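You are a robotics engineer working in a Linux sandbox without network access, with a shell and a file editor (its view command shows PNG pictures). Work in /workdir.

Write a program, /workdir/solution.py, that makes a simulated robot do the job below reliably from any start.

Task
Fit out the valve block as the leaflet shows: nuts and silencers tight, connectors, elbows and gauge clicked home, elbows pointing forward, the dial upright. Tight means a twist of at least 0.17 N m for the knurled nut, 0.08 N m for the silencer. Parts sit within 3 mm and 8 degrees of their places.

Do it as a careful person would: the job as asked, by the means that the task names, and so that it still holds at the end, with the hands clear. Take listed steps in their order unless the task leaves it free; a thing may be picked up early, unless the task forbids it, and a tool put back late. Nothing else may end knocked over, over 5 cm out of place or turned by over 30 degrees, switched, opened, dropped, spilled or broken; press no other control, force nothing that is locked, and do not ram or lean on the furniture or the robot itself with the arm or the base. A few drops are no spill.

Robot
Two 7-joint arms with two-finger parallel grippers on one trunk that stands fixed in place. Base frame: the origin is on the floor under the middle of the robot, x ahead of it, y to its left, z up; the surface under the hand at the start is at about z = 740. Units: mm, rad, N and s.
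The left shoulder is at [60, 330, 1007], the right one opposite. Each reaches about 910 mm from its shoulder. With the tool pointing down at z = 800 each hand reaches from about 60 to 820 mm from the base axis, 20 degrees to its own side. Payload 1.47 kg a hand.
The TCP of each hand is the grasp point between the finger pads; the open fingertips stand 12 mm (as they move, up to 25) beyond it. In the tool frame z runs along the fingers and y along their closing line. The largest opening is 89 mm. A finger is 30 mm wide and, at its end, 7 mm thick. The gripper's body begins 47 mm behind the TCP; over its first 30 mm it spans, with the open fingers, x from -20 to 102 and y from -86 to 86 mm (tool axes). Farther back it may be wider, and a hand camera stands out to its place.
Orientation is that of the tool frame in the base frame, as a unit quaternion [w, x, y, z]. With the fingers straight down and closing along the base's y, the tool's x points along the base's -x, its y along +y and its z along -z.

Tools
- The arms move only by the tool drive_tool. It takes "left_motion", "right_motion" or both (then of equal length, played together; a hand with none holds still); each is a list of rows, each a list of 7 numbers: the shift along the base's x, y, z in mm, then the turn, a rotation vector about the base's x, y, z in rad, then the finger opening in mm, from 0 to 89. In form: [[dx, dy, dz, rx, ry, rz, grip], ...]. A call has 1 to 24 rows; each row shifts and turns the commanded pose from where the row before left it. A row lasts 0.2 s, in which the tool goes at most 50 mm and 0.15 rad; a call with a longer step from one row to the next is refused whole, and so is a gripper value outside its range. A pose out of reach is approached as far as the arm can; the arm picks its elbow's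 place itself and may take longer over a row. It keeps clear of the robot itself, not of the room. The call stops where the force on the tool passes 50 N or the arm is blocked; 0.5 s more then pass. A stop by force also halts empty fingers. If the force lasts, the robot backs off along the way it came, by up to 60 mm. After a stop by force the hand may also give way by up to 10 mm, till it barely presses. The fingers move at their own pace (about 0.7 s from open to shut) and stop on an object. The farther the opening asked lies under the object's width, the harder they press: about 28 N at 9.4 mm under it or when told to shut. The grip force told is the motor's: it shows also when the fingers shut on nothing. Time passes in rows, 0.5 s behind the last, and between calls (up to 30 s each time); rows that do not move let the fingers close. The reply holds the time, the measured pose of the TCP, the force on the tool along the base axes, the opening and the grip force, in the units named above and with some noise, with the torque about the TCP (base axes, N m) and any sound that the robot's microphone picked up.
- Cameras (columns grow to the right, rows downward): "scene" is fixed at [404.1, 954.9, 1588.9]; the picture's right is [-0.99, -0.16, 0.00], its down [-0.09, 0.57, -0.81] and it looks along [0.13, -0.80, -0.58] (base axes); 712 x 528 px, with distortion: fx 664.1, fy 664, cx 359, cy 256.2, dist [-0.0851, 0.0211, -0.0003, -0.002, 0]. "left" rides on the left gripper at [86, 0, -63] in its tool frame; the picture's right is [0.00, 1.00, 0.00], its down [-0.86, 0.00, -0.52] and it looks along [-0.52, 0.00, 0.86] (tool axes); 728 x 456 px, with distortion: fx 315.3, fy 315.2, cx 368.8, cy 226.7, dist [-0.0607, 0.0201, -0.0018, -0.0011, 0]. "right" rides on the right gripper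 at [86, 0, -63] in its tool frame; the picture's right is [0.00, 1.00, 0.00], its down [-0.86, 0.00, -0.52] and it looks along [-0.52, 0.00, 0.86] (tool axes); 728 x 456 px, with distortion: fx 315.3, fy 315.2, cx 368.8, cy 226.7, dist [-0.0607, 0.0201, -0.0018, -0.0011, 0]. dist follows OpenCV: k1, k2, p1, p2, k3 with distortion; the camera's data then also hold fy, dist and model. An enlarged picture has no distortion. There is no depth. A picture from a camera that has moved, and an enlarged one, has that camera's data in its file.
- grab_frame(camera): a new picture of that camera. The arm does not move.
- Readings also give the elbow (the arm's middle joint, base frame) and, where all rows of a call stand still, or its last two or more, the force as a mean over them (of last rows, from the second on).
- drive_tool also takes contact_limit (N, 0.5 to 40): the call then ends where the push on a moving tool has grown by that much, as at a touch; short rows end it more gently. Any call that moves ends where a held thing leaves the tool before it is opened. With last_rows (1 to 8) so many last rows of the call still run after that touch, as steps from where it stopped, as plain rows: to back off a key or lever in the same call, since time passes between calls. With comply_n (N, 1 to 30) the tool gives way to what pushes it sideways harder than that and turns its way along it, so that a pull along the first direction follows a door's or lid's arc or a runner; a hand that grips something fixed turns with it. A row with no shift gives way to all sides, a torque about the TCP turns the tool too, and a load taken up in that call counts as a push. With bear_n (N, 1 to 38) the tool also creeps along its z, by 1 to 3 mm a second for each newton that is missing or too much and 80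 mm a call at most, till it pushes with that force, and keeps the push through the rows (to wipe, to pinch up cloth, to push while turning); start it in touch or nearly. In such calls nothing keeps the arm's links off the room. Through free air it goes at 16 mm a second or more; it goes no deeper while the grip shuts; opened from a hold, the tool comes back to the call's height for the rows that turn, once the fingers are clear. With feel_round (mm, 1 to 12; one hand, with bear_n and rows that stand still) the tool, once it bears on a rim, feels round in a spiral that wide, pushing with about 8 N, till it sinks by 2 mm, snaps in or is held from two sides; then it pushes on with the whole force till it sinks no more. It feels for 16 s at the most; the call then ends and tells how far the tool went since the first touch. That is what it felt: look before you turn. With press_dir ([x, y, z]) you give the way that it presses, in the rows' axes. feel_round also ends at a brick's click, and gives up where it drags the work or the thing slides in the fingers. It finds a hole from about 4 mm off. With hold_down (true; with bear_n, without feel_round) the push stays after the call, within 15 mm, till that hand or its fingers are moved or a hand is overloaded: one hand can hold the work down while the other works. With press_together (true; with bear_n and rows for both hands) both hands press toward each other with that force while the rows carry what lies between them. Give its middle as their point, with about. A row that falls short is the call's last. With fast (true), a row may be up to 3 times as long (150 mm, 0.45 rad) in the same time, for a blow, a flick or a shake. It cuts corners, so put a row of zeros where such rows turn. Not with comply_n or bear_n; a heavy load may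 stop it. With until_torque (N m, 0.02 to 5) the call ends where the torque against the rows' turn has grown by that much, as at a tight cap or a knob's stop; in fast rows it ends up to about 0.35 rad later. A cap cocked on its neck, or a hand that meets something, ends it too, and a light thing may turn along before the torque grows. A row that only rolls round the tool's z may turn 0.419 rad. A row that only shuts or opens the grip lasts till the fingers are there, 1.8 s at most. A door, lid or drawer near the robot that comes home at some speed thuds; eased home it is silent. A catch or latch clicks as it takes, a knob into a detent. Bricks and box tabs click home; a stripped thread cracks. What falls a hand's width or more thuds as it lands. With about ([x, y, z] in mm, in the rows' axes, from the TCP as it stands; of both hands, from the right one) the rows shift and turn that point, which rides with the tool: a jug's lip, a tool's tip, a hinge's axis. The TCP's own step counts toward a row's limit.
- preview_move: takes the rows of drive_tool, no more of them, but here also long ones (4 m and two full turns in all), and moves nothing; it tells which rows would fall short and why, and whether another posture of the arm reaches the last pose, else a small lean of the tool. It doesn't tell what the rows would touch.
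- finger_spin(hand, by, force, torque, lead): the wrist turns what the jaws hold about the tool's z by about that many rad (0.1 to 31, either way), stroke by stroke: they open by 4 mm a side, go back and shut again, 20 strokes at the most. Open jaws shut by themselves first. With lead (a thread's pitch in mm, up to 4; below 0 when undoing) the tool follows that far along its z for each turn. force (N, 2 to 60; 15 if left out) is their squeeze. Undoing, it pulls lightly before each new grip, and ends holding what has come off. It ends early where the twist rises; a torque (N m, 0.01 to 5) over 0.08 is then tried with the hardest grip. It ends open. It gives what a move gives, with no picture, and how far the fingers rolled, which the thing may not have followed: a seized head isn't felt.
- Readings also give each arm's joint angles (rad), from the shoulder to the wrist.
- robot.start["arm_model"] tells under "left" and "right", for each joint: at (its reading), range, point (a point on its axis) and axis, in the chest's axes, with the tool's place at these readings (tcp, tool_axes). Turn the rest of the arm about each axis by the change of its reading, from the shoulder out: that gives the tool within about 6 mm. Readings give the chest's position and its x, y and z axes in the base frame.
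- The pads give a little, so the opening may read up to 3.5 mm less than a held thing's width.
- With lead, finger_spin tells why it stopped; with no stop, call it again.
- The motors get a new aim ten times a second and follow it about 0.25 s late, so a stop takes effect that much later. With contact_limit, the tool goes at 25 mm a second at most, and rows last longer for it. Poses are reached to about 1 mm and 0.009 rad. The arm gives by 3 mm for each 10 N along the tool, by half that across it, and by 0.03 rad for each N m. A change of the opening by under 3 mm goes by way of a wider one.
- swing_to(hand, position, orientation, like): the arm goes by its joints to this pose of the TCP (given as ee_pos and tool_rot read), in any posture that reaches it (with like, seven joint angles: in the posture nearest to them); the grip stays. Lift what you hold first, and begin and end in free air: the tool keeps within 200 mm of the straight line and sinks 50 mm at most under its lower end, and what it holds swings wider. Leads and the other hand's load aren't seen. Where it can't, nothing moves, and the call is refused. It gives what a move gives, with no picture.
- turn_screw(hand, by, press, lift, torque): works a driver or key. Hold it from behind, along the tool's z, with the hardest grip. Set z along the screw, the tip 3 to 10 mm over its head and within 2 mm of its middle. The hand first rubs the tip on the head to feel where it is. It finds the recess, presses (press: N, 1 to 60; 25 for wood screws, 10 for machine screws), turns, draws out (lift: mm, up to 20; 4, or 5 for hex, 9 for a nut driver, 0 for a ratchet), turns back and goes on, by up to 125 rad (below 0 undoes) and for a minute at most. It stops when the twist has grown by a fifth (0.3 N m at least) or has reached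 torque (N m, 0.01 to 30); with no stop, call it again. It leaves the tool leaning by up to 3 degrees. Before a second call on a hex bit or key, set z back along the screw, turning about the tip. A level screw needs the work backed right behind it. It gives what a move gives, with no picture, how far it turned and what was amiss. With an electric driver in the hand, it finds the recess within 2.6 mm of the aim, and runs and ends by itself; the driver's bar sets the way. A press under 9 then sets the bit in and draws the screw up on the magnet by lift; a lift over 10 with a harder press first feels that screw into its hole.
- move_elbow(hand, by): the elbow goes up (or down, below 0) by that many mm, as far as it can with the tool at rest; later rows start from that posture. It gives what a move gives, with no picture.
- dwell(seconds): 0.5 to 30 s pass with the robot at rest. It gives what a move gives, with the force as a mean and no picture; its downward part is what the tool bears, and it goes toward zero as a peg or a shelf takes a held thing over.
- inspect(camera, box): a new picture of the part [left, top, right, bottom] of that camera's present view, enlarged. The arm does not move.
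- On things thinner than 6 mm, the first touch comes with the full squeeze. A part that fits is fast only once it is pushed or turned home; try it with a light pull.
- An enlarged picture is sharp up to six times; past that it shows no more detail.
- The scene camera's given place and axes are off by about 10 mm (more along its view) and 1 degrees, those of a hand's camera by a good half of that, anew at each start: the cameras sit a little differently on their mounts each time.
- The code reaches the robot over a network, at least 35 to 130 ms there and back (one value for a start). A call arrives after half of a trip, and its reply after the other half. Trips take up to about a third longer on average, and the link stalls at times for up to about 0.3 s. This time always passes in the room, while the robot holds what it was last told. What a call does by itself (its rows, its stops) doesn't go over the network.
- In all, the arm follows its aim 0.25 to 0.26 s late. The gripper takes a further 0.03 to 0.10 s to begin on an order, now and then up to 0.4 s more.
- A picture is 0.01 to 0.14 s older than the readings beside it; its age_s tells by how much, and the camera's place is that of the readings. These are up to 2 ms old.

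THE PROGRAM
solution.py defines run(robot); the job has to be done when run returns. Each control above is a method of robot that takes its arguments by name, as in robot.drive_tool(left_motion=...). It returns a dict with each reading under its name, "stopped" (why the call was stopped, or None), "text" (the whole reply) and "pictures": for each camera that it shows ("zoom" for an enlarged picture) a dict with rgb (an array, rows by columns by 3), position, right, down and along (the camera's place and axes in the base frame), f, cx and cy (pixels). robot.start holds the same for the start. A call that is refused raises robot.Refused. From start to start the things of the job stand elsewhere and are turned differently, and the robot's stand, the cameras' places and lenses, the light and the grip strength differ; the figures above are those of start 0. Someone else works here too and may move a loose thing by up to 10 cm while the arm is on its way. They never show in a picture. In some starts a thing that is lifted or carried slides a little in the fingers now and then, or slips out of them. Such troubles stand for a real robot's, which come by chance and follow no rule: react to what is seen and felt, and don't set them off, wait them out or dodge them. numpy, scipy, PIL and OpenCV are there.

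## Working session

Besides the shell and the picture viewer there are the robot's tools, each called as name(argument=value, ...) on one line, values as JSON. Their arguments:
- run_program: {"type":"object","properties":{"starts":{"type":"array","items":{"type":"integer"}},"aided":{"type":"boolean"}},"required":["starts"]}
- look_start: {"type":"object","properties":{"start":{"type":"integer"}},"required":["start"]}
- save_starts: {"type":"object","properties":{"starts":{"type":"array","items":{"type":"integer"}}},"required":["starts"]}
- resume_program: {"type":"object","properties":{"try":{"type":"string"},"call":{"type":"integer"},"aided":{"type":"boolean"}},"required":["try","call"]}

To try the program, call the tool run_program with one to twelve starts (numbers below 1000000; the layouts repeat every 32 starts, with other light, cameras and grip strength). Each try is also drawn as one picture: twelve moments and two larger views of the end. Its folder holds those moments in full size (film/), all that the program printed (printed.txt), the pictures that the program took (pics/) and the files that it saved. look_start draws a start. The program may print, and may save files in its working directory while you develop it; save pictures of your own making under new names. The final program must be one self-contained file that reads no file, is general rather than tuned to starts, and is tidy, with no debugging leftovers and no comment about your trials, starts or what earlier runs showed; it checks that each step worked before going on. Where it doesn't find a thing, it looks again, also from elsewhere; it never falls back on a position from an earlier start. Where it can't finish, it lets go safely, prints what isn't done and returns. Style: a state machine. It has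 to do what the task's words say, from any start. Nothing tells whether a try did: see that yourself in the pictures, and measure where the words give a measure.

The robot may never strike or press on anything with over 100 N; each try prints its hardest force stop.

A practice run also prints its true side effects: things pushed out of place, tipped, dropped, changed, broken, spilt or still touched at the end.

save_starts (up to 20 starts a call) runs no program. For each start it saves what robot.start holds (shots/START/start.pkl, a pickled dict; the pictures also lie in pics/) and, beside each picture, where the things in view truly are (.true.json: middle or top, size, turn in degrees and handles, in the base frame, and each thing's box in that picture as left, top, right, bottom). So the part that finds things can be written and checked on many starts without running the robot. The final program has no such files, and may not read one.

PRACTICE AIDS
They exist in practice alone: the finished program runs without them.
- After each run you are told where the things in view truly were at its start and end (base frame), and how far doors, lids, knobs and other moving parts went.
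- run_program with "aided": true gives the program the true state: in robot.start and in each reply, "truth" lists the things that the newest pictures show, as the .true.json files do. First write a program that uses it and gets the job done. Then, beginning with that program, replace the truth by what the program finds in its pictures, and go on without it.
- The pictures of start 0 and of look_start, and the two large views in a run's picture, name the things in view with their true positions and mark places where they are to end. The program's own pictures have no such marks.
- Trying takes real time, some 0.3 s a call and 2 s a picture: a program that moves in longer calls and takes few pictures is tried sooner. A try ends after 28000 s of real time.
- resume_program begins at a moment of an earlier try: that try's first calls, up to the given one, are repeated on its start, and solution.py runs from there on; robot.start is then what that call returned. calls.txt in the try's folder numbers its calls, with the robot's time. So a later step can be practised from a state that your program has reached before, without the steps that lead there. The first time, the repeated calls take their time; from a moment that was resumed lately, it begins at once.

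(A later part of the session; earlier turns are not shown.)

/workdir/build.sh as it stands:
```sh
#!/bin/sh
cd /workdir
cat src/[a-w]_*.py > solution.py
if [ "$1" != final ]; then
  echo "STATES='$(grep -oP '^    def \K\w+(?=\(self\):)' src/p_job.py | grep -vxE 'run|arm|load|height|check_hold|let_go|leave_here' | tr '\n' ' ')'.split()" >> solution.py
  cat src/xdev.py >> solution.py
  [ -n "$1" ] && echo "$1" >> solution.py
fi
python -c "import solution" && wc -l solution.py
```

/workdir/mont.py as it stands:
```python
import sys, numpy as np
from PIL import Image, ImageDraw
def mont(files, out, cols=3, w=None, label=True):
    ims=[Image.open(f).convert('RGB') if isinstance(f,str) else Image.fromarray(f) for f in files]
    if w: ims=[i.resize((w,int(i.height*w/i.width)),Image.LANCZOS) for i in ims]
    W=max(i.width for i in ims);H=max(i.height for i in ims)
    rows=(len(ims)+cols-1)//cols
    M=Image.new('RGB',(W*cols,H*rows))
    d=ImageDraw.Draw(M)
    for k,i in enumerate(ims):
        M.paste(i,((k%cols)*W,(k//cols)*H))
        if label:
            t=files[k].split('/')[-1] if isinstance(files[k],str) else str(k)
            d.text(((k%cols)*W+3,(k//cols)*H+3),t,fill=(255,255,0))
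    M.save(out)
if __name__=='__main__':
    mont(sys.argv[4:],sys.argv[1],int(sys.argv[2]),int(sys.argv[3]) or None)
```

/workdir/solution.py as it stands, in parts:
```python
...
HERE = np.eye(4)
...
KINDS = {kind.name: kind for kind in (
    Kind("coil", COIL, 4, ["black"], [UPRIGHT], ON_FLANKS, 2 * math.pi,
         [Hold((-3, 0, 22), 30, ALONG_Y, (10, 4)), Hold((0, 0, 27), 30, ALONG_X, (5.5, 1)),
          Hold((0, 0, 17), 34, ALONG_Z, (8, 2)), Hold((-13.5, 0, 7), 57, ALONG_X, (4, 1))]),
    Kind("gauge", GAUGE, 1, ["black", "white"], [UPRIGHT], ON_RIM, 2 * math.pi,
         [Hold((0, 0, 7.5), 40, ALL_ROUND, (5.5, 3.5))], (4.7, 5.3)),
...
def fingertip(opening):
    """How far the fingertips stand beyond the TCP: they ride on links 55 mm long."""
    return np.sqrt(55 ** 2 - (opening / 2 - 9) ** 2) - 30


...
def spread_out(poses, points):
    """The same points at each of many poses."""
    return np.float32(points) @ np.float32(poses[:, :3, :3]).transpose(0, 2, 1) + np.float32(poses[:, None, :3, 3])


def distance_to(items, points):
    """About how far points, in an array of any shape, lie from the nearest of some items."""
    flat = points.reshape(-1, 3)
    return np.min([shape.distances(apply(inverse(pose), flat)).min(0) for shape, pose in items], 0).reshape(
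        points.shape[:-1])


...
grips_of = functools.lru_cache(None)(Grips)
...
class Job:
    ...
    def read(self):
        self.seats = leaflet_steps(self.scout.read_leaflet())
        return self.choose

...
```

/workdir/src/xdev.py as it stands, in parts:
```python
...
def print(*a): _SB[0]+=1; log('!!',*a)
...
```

View /workdir/tmp/m.png

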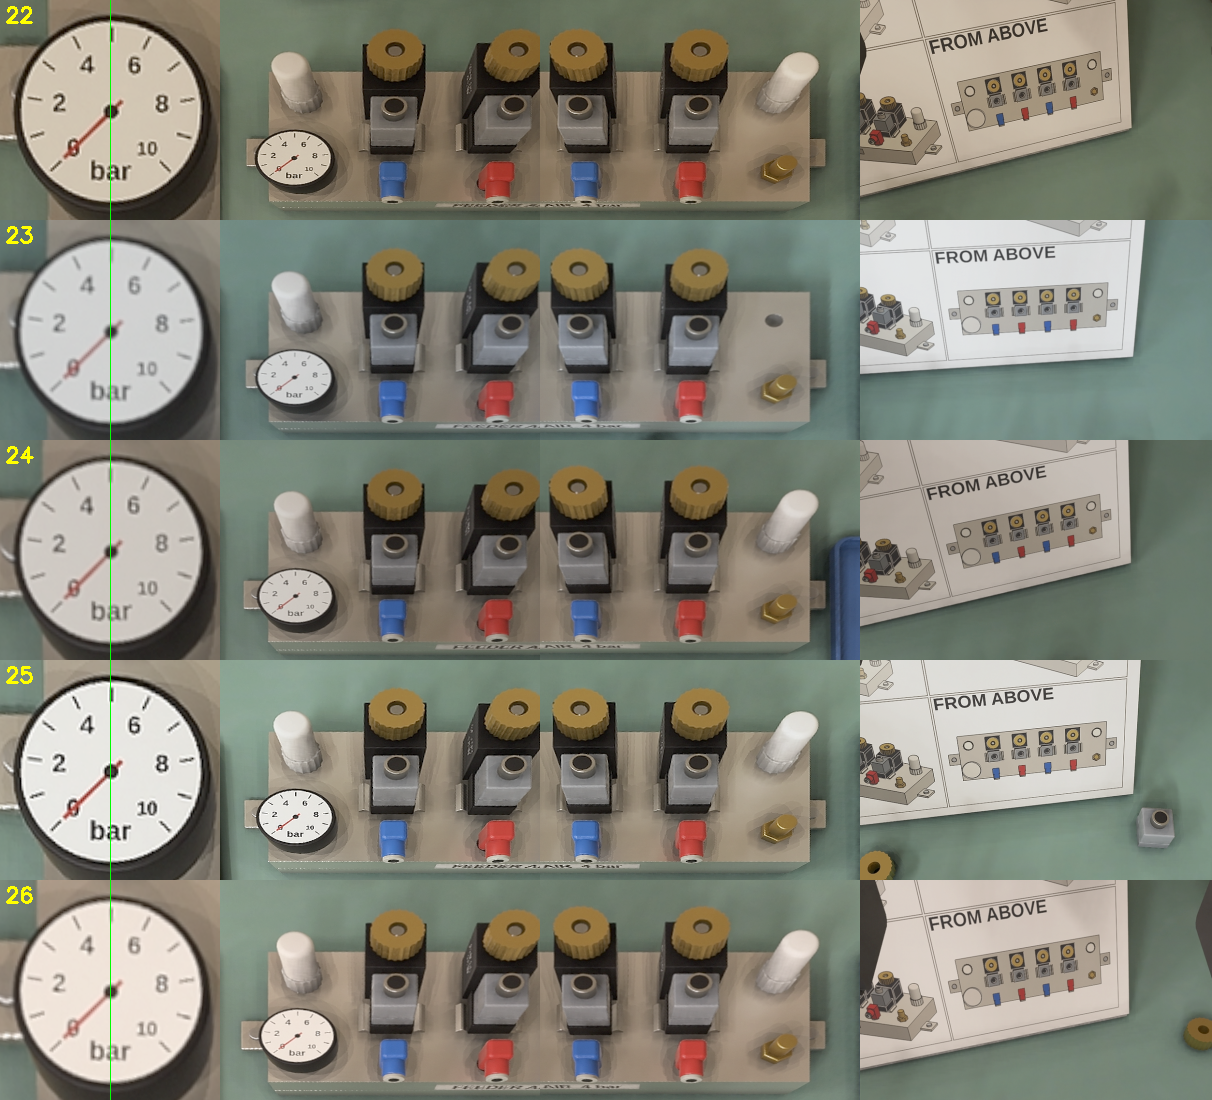

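```bash
cd /workdir && ls runs/031_start23/pics | grep png | sort -n | sed -n '28,75p' | tr '\n' ' '; sed -n '90,170p' runs/031_start23/calls.txt | awk '{printf "%s:%s:%s ",$1,$2,substr($4,1,4)}'; python3 mont.py tmp/m.png 3 430 $(ls runs/031_start23/pics | grep png | sort -n | sed -n '30,41p' | sed 's#^#runs/031_start23/pics/#')
```

```text
075_zoom.png 094_zoom.png 097_zoom.png 100_zoom.png 104_zoom.png 118_zoom.png 121_zoom.png 125_zoom.png 135_zoom.png 137_zoom.png 141_zoom.png 151_zoom.png 153_zoom.png 158_zoom.png 167_zoom.png 170_zoom.png 174_zoom.png 187_zoom.png 189_zoom.png 193_zoom.png 203_zoom.png 205_zoom.png 210_zoom.png 219_zoom.png 221_zoom.png 226_zoom.png 235_zoom.png 237_zoom.png 241_zoom.png 251_zoom.png 253_zoom.png 257_zoom.png 267_zoom.png 269_zoom.png 273_zoom.png 283_zoom.png 285_zoom.png 289_zoom.png 302_zoom.png 304_zoom.png 308_zoom.png 318_zoom.png 320_zoom.png 324_zoom.png 333_zoom.png 335_zoom.png 340_zoom.png 349_zoom.png 90:218.5:driv 91:221.6:driv 92:222.4:swin 93:225.2:driv 94:226.2:driv 95:227.4:driv 96:228.3:swin 97:229.9:driv 98:231.1:swin 99:231.2:insp 100:233.8:swin 101:233.8:insp 102:235.6:driv 103:237.9:swin 104:238.9:swin 105:239.0:insp 106:239.8:swin 107:241.4:driv 108:242.4:driv 109:243.4:driv 110:244.9:driv 111:245.9:swin 112:247.5:driv 113:248.5:swin 114:248.7:insp 115:251.2:swin 116:251.3:insp 117:253.2:driv 118:255.6:swin 119:256.6:swin 120:256.6:insp 121:257.4:swin 122:259.0:driv 123:260.0:driv 124:261.0:driv 125:262.6:driv 126:263.6:swin 127:265.3:driv 128:266.5:swin 129:266.6:insp 130:269.1:swin 131:269.2:insp 132:272.4:driv 133:275.9:swin 134:276.9:swin 135:276.9:insp 136:277.7:swin 137:279.7:driv 138:283.1:driv 139:283.8:driv 140:285.3:driv 141:286.3:swin 142:287.9:driv 143:288.9:swin 144:289.0:insp 145:291.6:swin 146:291.7:insp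 147:294.6:driv 148:301.7:swin 149:302.6:swin 150:302.7:insp 151:303.5:swin 152:304.3:swin 153:305.1:swin 154:305.9:swin 155:308.6:driv 156:310.6:driv 157:311.4:driv 158:312.4:driv 159:313.4:swin 160:314.9:driv 161:316.2:swin 162:316.3:insp 163:318.9:swin 164:318.9:insp 165:321.1:driv 166:323.3:swin 167:324.2:swin 168:324.3:insp 169:325.1:swin 170:327.3:driv 
```

View /workdir/tmp/m.png

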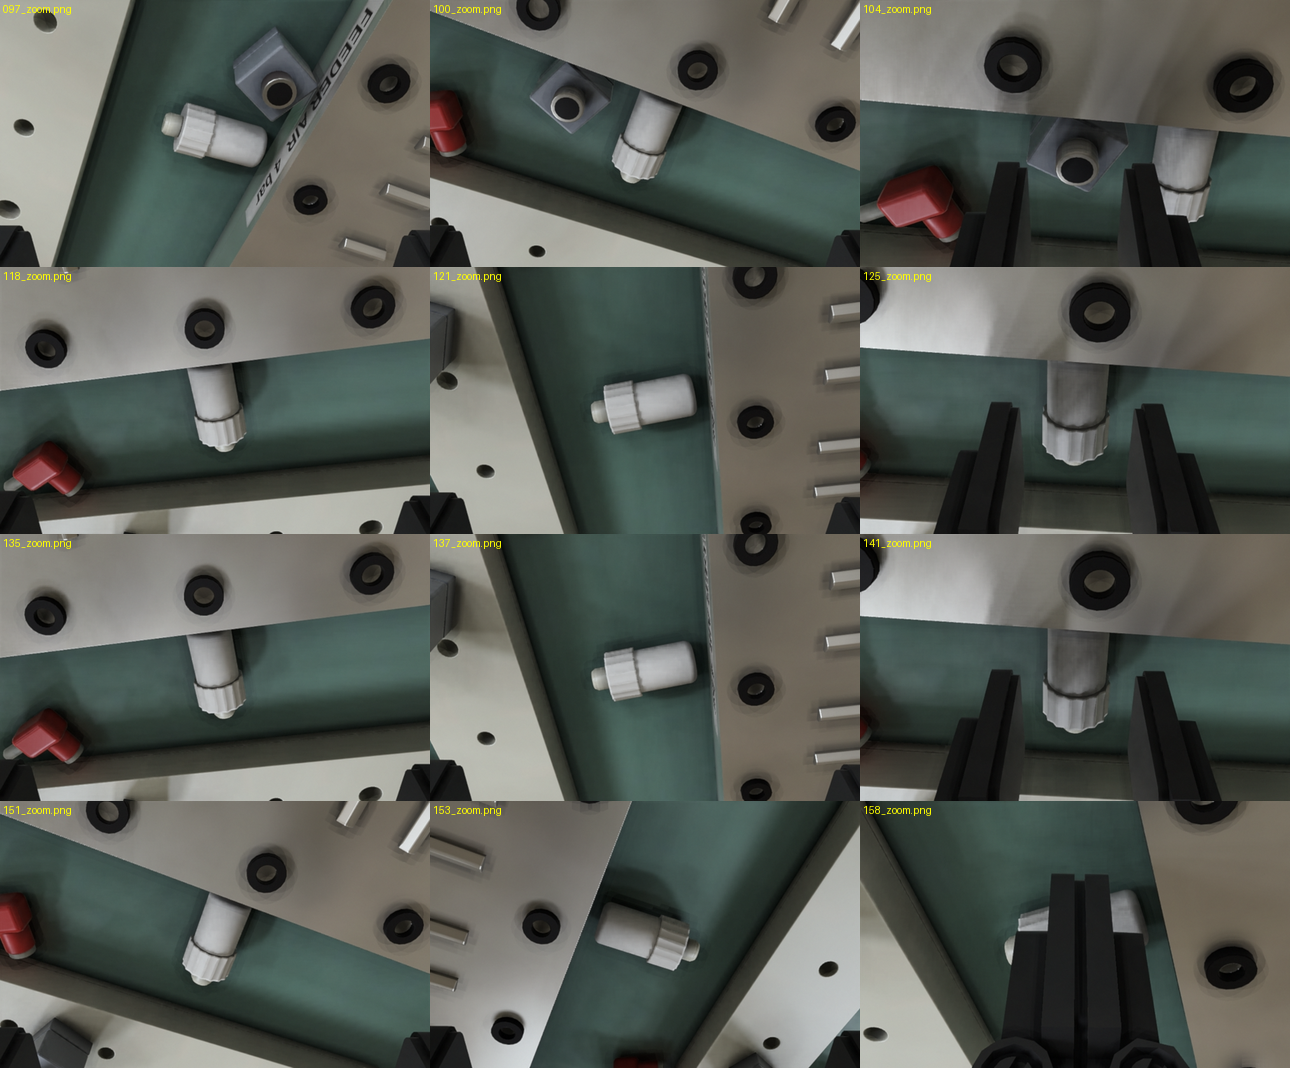

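```bash
cd /workdir && python3 mont.py tmp/m.png 4 320 $(for n in 170 174 189 193 205 210 221 226 241 253 257 273 289 304 308 320 324 335 340 349; do echo runs/031_start23/pics/${n}_zoom.png; done); cat src/d_hand.py; cat tmp/only.py
```

```text
# ---------------------------------------------------------------------------------- the hand

CAMERA_IN_TOOL = frame(np.array([[0, -0.85603, -0.51693], [1, 0, 0], [0, -0.51693, 0.85603]]), (86, 0, -63))
WIDEST = 89.0


def fingertip(opening):
    """How far the fingertips stand beyond the TCP: they ride on links 55 mm long."""
    return np.sqrt(55 ** 2 - (opening / 2 - 9) ** 2) - 30


def lowest_corner(tools, openings):
    """The height of the fingertips' lowest corner, for poses of the tool."""
    across, closing, along, height = np.moveaxis(tools[..., 2, :], -1, 0)
    return height + along * fingertip(openings) - 15 * np.abs(across) - (openings / 2 + 7) * np.abs(closing)


def finger_pieces(opening):
    """Corners of the pads, their backs and the links, in the tool frame."""
    tip, gap = fingertip(opening), opening / 2
    knee_y, knee_z = 51 + 0.44 * opening, -35 - 0.35 * opening
    link = [(x, y, z) for x in (-13, 13) for y, z in
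            ((gap + 3, tip - 46), (gap + 13, tip - 39), (knee_y, knee_z + 2), (knee_y, knee_z - 6), (30, -85))]
    left = [box((-15, 15), (gap, gap + 7), (tip - 40, tip)),
            box((-8, 8), (gap + 6, gap + 13), (tip - 46, tip - 7.5)), np.array(link)]
    return left + [piece * (1, -1, 1) for piece in left]


HAND_BODY = [np.vstack([box((-25, 25), (-50, 50), (-48, -47)), box((-36, 36), (-46, 46), (-150, -120))]),
             rod(39, -215, -150, sides=8),
             box((-56, -30), (-18, 18), (-122, -79)),
             box((72, 107), (-15, 15), (-97, -57)),
             np.vstack([box((30, 40), (-8, 8), (-128, -114)), box((72, 82), (-8, 8), (-97, -83))])]


def skin(pieces, spacing):
    """Points along the edges and across the faces of convex pieces."""
    points = []
    for corners in pieces:
        triangles = corners[ConvexHull(corners).simplices]
        for start, end in zip(triangles.reshape(-1, 3), np.roll(triangles, 1, 1).reshape(-1, 3)):
            points.append(np.linspace(start, end, int(norm(end - start) / spacing) + 2))
    points = np.vstack(pieces + points)
    return points[np.unique((points / (0.8 * spacing)).round(), axis=0, return_index=True)[1]]


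@functools.lru_cache(None)
def hand_points(opening):
    """Points all over the hand, widely spaced."""
    return skin(finger_pieces(opening) + HAND_BODY, 20)


@functools.lru_cache(None)
def pad_points(opening):
    """Points on the pads and their backs, closely spaced."""
    pieces = finger_pieces(opening)
    return skin(pieces[:2] + pieces[3:5], 4)


@functools.lru_cache(None)
def body_points(opening):
    """Points on the rest of the hand."""
    return np.vstack([skin(finger_pieces(opening)[2::3], 10), skin(HAND_BODY, 16)])


def finger_shape(opening):
    return Shape([Solid(piece, "black") for piece in finger_pieces(opening)])


_read=Job.read
def _only(s):
    r=_read(s)
    for q in s.seats[:ONLY[0]]:
        s.world.parts=[p for p in s.world.parts if not (p.kind is q.kind and norm((p.pose-q.pose)[:3,3])<12)]
        if not s.world.lacks(q.kind): s.world.parts.remove(min(s.world.loose(q.kind),key=lambda p:p.merit))
        q.part=Part(q.kind,q.pose.copy(),seat=q); s.world.parts.append(q.part)
    s.seats=s.seats[:ONLY[1]]
    return r
Job.read=_only
```

View /workdir/tmp/m.png

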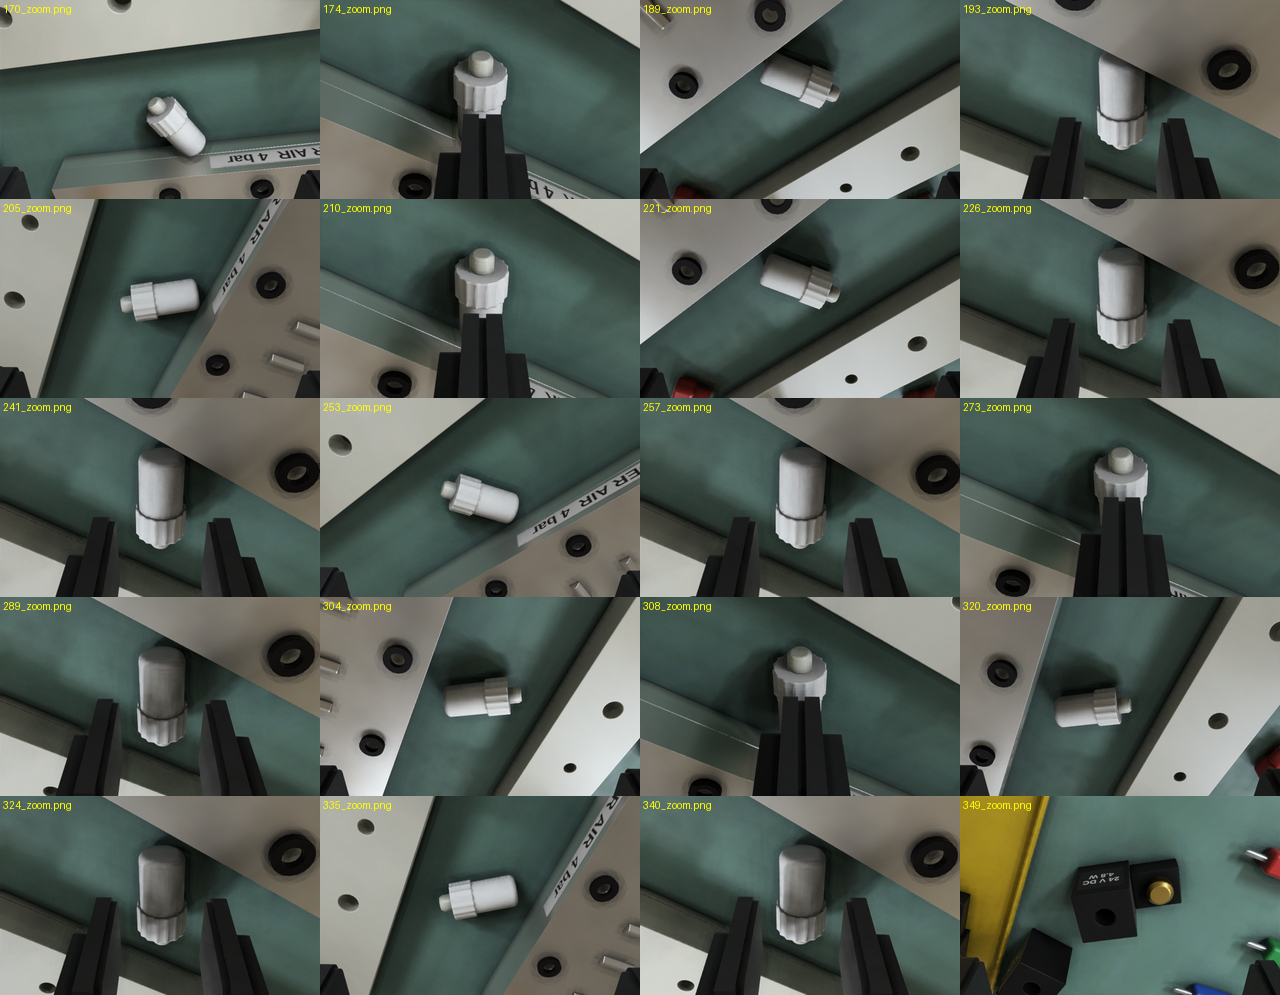

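```bash
cd /workdir && ./build.sh "ONLY=(0,2); _MAXSB=3" && cat tmp/only.py >> solution.py; cat tmp/lg.sh
```

```text
2725 solution.py
#!/bin/sh
sed -n "$2" runs/$1/log.txt | sed 's/ the [a-z ]* at y = -\?[0-9]* call/ call/; s/ cpu [0-9]*//; s/contact_limit/cl/; s/  */ /g; s/\[ /[/g; s/ q7 [-0-9.]*//; s/ q \[[^]]*\] room [-0-9]*//; s/ Tz [-0-9.]*//' | cut -c1-${W:-200}
```

run_program(starts=[23])

```text
start 23: the program ran to its end; ended at 385 s after 212 calls; force stops 0; side effects: none; picture: runs/032_start23/film.png
truly, at the start (base frame, mm): solenoid coil middle [508.0, 197.0, 757.0], turned -149.0 degrees; solenoid coil middle [592.0, 160.0, 757.0], turned 77.0 degrees; solenoid coil middle [686.0, -117.0, 757.0], turned -17.0 degrees; solenoid coil middle [576.0, 101.0, 761.0], turned -88.0 degrees; knurled nut middle [642.0, -333.0, 746.0], turned -143.0 degrees; coil connector middle [503.0, -181.0, 754.0], turned -116.0 degrees; blue elbow middle [352.0, -165.0, 747.0], turned 128.0 degrees; knurled nut middle [634.0, -207.0, 746.0], turned 78.0 degrees; coil connector middle [480.0, -567.0, 754.0], turned -3.0 degrees; red elbow middle [350.0, -258.0, 747.0], turned 88.0 degrees; knurled nut middle [352.0, -308.0, 746.0], turned 122.0 degrees; coil connector middle [339.0, -428.0, 754.0], turned 178.0 degrees; blue elbow middle [366.0, -344.0, 747.0], turned -77.0 degrees; knurled nut middle [347.0, -551.0, 746.0], turned -22.0 degrees; coil connector middle [331.0, -366.0, 754.0], turned 9.0 degrees; red elbow middle [459.0, -126.0, 747.0], turned 33.0 degrees
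truly, at the end (base frame, mm): solenoid coil middle [508.0, 197.0, 757.0], turned -149.0 degrees; solenoid coil middle [592.0, 160.0, 757.0], turned 77.0 degrees; solenoid coil middle [686.0, -117.0, 757.0], turned -17.0 degrees; solenoid coil middle [576.0, 101.0, 761.0], turned -88.0 degrees; knurled nut middle [642.0, -333.0, 746.0], turned -143.0 degrees; coil connector middle [420.0, -168.0, 774.0], turned -115.0 degrees; blue elbow middle [352.0, -165.0, 747.0], turned 128.0 degrees; knurled nut middle [634.0, -207.0, 746.0], turned 78.0 degrees; coil connector middle [480.0, -567.0, 754.0], turned -3.0 degrees; red elbow middle [350.0, -258.0, 747.0], turned 88.0 degrees; knurled nut middle [352.0, -308.0, 746.0], turned 122.0 degrees; coil connector middle [339.0, -428.0, 754.0], turned 178.0 degrees; blue elbow middle [366.0, -344.0, 747.0], turned -77.0 degrees; knurled nut middle [347.0, -551.0, 746.0], turned -22.0 degrees; coil connector middle [331.0, -366.0, 754.0], turned 9.0 degrees; red elbow middle [459.0, -126.0, 747.0], turned 33.0 degrees
.py", line 1157, in drive
    return self.rows(steps, **options)
           ~~~~~~~~~^^^^^^^^^^^^^^^^^^
  File "solution.py", line 1130, in rows
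    stopped = self.note(self.robot.drive_tool(**{self.hand + "_motion": motion.tolist()}, **options))
                        ~~~~~~~~~~~~~~~~~~~~~^^^^^^^^^^^^^^^^^^^^^^^^^^^^^^^^^^^^^^^^^^^^^^^^^^^^^^^
  File "solution.py", line 2677, in f
    if _N[0]>_MAXC or _SB[0]>_MAXSB or time.time()-_T0>_LIMIT: raise RuntimeError('dev limit')
                                                               ^^^^^^^^^^^^^^^^^^^^^^^^^^^^^^^
RuntimeError: dev limit

t 384 cpu 25 calls 213 effort {'silencer-130': 12} left ['silencer at y = -130']
```

```bash
cd /workdir && grep -n "examine" runs/032_start23/log.txt | cut -c1-60; grep -n "  part" runs/032_start23/log.txt | cut -c1-220; grep -A5 "# grasp" runs/032_start23/log.txt | sed 's/ q \[.*//' | tail -28;  grep -A4 "# slide" runs/032_start23/log.txt | sed 's/ q \[[^]]*\]//' | cut -c1-220
```

```text
51:# examine the silencer at y = 130 call 45 cpu 11
110:# examine the silencer at y = -130 call 84 cpu 13
139:# examine the silencer at y = -130 call 103 cpu 14
163:# examine the silencer at y = -130 call 118 cpu 15
187:# examine the silencer at y = -130 call 133 cpu 17
209:# examine the silencer at y = -130 call 148 cpu 19
236:# examine the silencer at y = -130 call 166 cpu 21
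260:# examine the silencer at y = -130 call 181 cpu 22
282:# examine the silencer at y = -130 call 196 cpu 24
58:  part [-205.63  182.69   -7.  ] tilt 0 True 0.93 0.92 move left fit 18.00 (6.0, 6.0) lean [0. 0.] tool [ 0.  0. 39.] goal [ 28. 130.   0.]
117:  part [-67.13   9.01 -17.92] tilt 0 True 0.81 0.81 move right ground 12 (6.0, 6.0) lean [0. 0.] tool [ 2.5  -4.33 47.92] goal [-149.99   22.01  -10.  ]
146:  part [-76.49 -25.43 -19.56] tilt 90 True 0.88 0.88 move right ground 18.00 (6.0, 6.0) lean [0. 0.] tool [13.86  8.   13.  ] goal [-163.29  104.32    0.4 ]
170:  part [-76.48 -26.31 -19.26] tilt 90 True 0.90 0.85 move right ground 18.00 (6.0, 6.0) lean [0. 0.] tool [13.86  8.   13.  ] goal [-163.29  104.32    0.4 ]
194:  part [-76.53 -26.64 -19.53] tilt 90 True 0.81 0.89 move right push 0 (0, 0) lean [0. 0.] tool [ 28.89 -17.23  25.26] goal [-106.08  -80.76  -19.51]
218:  part [-71.42 -72.3  -19.78] tilt 94 False 0.89 0.96 move right drag 0 (0, 0) lean [0. 0.] tool [ 30.74 -16.3   12.7 ] goal [-101.72  -70.41  -18.62]
243:  part [-76.32 -65.26 -19.64] tilt 90 True 0.81 0.84 move right ground 18.00 (4.0, 6.0) lean [0. 0.] tool [ -8.   -13.86  13.  ] goal [-157.68   98.71    0.4 ]
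267:  part [-75.82 -65.47 -19.44] tilt 90 True 0.86 0.87 move right drag 0 (0, 0) lean [0. 0.] tool [-17.32 -30.02  15.32] goal [-102.48  -60.2   -19.42]
289:  part [-80.6  -58.2  -19.47] tilt 90 True 0.85 0.89 move right ground 18.00 (6.0, 6.0) lean [0. 0.] tool [13.86  8.   13.  ] goal [-157.67   98.71    0.4 ]
--
# grasp the silencer at y = -130 call 113 cpu 15
    114 drive r {'contact_limit': 5} t254 [-78.9 -26.2  -4.4]  F [-0.5 -0.5  0.3] Tz -0.03 w 29.50
    115 drive r  t255 [-78.9 -26.2  -4.5]  F [ 0.1 -1.1 -0.6] Tz -0.01 w 20.70
    116 drive r  t256 [-78.9 -26.2  -4.5]  F [ 0.   0.4 -0.5] Tz 0.00 w 30.70
!! the silencer at y = -130: the fingers did not close on the part as they should
# recover the silencer at y = -130 call 116 cpu 15
--
# grasp the silencer at y = -130 call 128 cpu 16
    129 drive r {'contact_limit': 5} t272 [-79.1 -26.8  -4. ]  F [0.1 0.2 0.7] Tz 0.01 w 29.60
    130 drive r  t273 [-79.1 -26.9  -3.5]  F [ 0.2 -0.5  0.2] Tz -0.01 w 20.50
    131 drive r  t274 [-79.1 -26.9  -3.5]  F [ 0.1 -0.7 -0.6] Tz -0.01 w 30.50
!! the silencer at y = -130: the fingers did not close on the part as they should
# recover the silencer at y = -130 call 131 cpu 16
--
# grasp the silencer at y = -130 call 176 cpu 21
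    177 drive r {'contact_limit': 5} t338 [-77.2 -66.8  -3.2]  F [0.3 0.1 0.8] Tz -0.01 w 26.50
    178 drive r  t339 [-77.6 -66.8  -3.1]  F [-0.2  0.3 -0.7] Tz 0.03 w 20.50
    179 drive r  t340 [-77.6 -66.8  -3.1]  F [-0.6  0.9  0.1] Tz 0.03 w 26.40
!! the silencer at y = -130: the fingers did not close on the part as they should
# recover the silencer at y = -130 call 179 cpu 21
--
# grasp the silencer at y = -130 call 209 cpu 25
    210 drive r {'contact_limit': 5} t382 [-81.9 -60.4  -4. ]  F [0. 1. 0.] Tz 0.00 w 30.40
    211 drive r  t384 [-81.9 -60.4  -4.1]  F [ 1.3 -0.7 -0.9] Tz -0.02 w 20.80
    212 drive r  t384 [-81.9 -60.4  -4.1]  F [ 0.2  0.  -0.1] Tz 0.00 w 30.40
!! the silencer at y = -130: the fingers did not close on the part as they should
# recover the silencer at y = -130 call 212 cpu 25
# slide the silencer at y = -130 call 143 cpu 19
    144 drive r {'contact_limit': 5} t293 [-68.4   3.4  -2.5]  F [-0.7 -0.2  0.1] Tz -0.03 w 0.00 room 130  
    145 drive r {'contact_limit': 8} t296 [-83.3 -50.1  -3.5]  F [0.2 0.1 0.5] Tz -0.03 w 0.00 room 128  
    146 drive r  t297 [-82.1 -48.3  -3.4]  F [0.1 0.1 0.5] Tz 0.01 w 0.00 room 129  
    147 drive r {'contact_limit': 15} t298 [-81.8 -47.3  19.6]  F [ 0.6 -0.9 -0.4] Tz 0.00 w 0.00 room 151  
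--
# slide the silencer at y = -130 call 161 cpu 20
    162 drive r {'contact_limit': 2} t319 [-71.8 -72.5  14.6]  F [0.6 0.6 0. ] Tz 0.01 w 0.20 room 95 STOP row 11:  
    163 drive r {'bear_n': 4} t321 [-88.6 -61.3  13.5]  F [1.3 0.7 3.1] Tz 0.04 w 0.20 room 96  
    164 drive r  t322 [-88.1 -63.1  13.8]  F [-2.5  0.   4.1] Tz 0.02 w 0.20 room 95  
    165 drive r {'contact_limit': 15} t323 [-87.7 -63.8  21.7]  F [-0.5 -0.3 -0.6] Tz 0.02 w 0.20 room 95  
--
# slide the silencer at y = -130 call 191 cpu 24
    192 drive r {'contact_limit': 2} t362 [-75.6 -65.4  15.5]  F [-0.1  0.   0.6] Tz 0.03 w 0.00 room 95 STOP row 10:  
    193 drive r {'bear_n': 4} t364 [-89.  -51.2  13.5]  F [-0.9  0.4  3. ] Tz -0.03 w 0.00 room 96  
    194 drive r  t364 [-87.2 -52.8  13.6]  F [-0.7  0.1  3.6] Tz 0.02 w 0.00 room 96  
    195 drive r {'contact_limit': 15} t365 [-87.9 -53.2  20.8]  F [0.1 0.3 0.4] Tz -0.01 w 0.00 room 96  
```

```bash
cd /workdir && for d in runs/031_start*; do echo $d $(stat -c %y $d/solution.py | cut -c12-19) $(ls -tr --full-time $d/pics | sed -n '2p;$p' | awk '{print substr($7,1,8)}') $(stat -c %y $d/film.png | cut -c12-19); done; cat > tmp/g1.py <<'EOF'
exec(open('/workdir/tmp/lib.py').read())
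for k in KINDS.values():
    t=time.time(); g=grips_of(k); t=time.time()-t; out=[]
    for w in np.unique(g.widths):
        o=w+1.5; face=np.array([(x,s*o/2,fingertip(o)-z) for x in np.arange(-15,15.1,1.5) for z in np.arange(0,40.1,1.6) for s in(-1,1)])
        T=g.tools[g.widths==w]; bad=np.concatenate([distance_to([(k.shape,HERE)],spread_out(c,face)).min(1)<=0 for c in np.array_split(T,len(T)//100+1)])
        out.append('%s: %d/%d'%(w,bad.sum(),len(T)))
    print(k.name,'%.1fs'%t,*out)
EOF
python3 tmp/g1.py; cat src/b_shape.py | sed -n 1,84p
```

```text
runs/031_start22 11:50:24 00:00:00 00:00:00 00:00:00
runs/031_start23 11:50:25 00:00:00 00:00:00 00:00:00
runs/031_start24 11:51:05 00:00:00 00:00:00 00:00:00
runs/031_start25 11:50:25 00:00:00 00:00:00 00:00:00
runs/031_start26 11:50:25 00:00:00 00:00:00 00:00:00
coil 0.2s 30: 0/686 34: 0/480 57: 0/480
gauge 0.1s 40: 0/5760
nut 0.1s 24.5: 0/8640
red elbow 0.8s 6.0: 24/816 12.5: 15/723 14.0: 0/720 26.6: 0/720 34.7: 0/480
blue elbow 0.8s 6.0: 24/816 12.5: 15/723 14.0: 0/720 26.6: 0/720 34.7: 0/480
silencer 0.1s 18.0: 704/2880 42.8: 0/480
connector 0.2s 12: 0/60 22: 0/1440
# ----------------------------------------------------------------------------------- shapes

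class Solid:
    """A convex piece of one colour. Pieces of the same name show no edge where they meet."""

    def __init__(self, corners, colour, name=None, edged=True):
        self.corners = np.asarray(corners, float)
        self.colour = colour
        self.name = name or colour
        self.edged = edged
        self.hull = ConvexHull(self.corners)
        self.planes = np.unique(self.hull.equations.round(5), axis=0)


def box(x, y, z, bevel=0.0):
    """Corners of a box over three ranges, with rounded edges if a bevel is given."""
    limits = np.array([x, y, z], float)
    signs = np.array(list(itertools.product((-1, 1), repeat=3)))
    cores = limits.mean(1) + signs * ((limits[:, 1] - limits[:, 0]) / 2 - bevel)
    if not bevel:
        return cores
    fan = unit(np.array(list(itertools.product((0, 1), repeat=3))[1:], float))
    return (cores[:, None] + bevel * signs[:, None] * fan).reshape(-1, 3)


def lathe(profile, at=(0, 0), sides=24):
    """Corners of a body turned about z, from its (radius, z) pairs."""
    around = np.arange(sides) * 2 * math.pi / sides
    return np.array([[at[0] + r * math.cos(a), at[1] + r * math.sin(a), z]
                     for r, z in profile for a in around])


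def rod(radius, low, high, at=(0, 0), sides=24):
    return lathe([(radius, low), (radius, high)], at, sides)


def disc(radius, z, at=(0, 0), sides=24):
    """A mark on a level face: a hole's mouth or a dial."""
    return rod(radius, z - 0.04, z + 0.04, at, sides)


class Shape:
    """A rigid thing made of solids."""

    def __init__(self, solids):
        self.solids = solids
        self.corners = np.vstack([s.corners for s in solids])
        self.centre = (self.corners.min(0) + self.corners.max(0)) / 2
        self.radius = norm(self.corners - self.centre).max()
        self.planes = np.vstack([s.planes for s in solids]).astype(np.float32)
        self.starts = np.cumsum([0] + [len(s.planes) for s in solids[:-1]])
        names = [s.name for s in solids]
        self.labels = np.array([names.index(n) for n in names] + [-1])

    def cast(self, eye, points):
        """For rays from the eye through points: the solid met first (or -1) and how far along."""
        slope = self.planes[:, :3] @ (points - eye).astype(np.float32).T
        slope[slope == 0] = 1e-9
        reach = -(self.planes[:, :3] @ eye.astype(np.float32) + self.planes[:, 3])[:, None] / slope
        enter = np.maximum.reduceat(np.where(slope < 0, reach, 0), self.starts)
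        leave = np.minimum.reduceat(np.where(slope > 0, reach, np.inf), self.starts)
        enter[enter >= leave] = np.inf
        depth = enter.min(0)
        return np.where(np.isfinite(depth), enter.argmin(0), -1), depth

    def distances(self, points):
        """About how far each point lies outside each solid (below 0: inside)."""
        heights = self.planes[:, :3] @ points.astype(np.float32).T + self.planes[:, 3:]
        return np.maximum.reduceat(heights, self.starts)


def hidden(eye, points, blockers):
    """Which points one of the (shape, pose) pairs hides from the eye."""
    covered = np.zeros(len(points), bool)
    rays = unit(points - eye)
    for shape, pose in blockers:
        towards = apply(pose, shape.centre) - eye
        near = ~covered & (norm(np.cross(rays, towards)) < shape.radius)
        if near.any():
            back = inverse(pose)
            covered[near] = shape.cast(apply(back, eye), apply(back, points[near]))[1] < 1
    return covered
```

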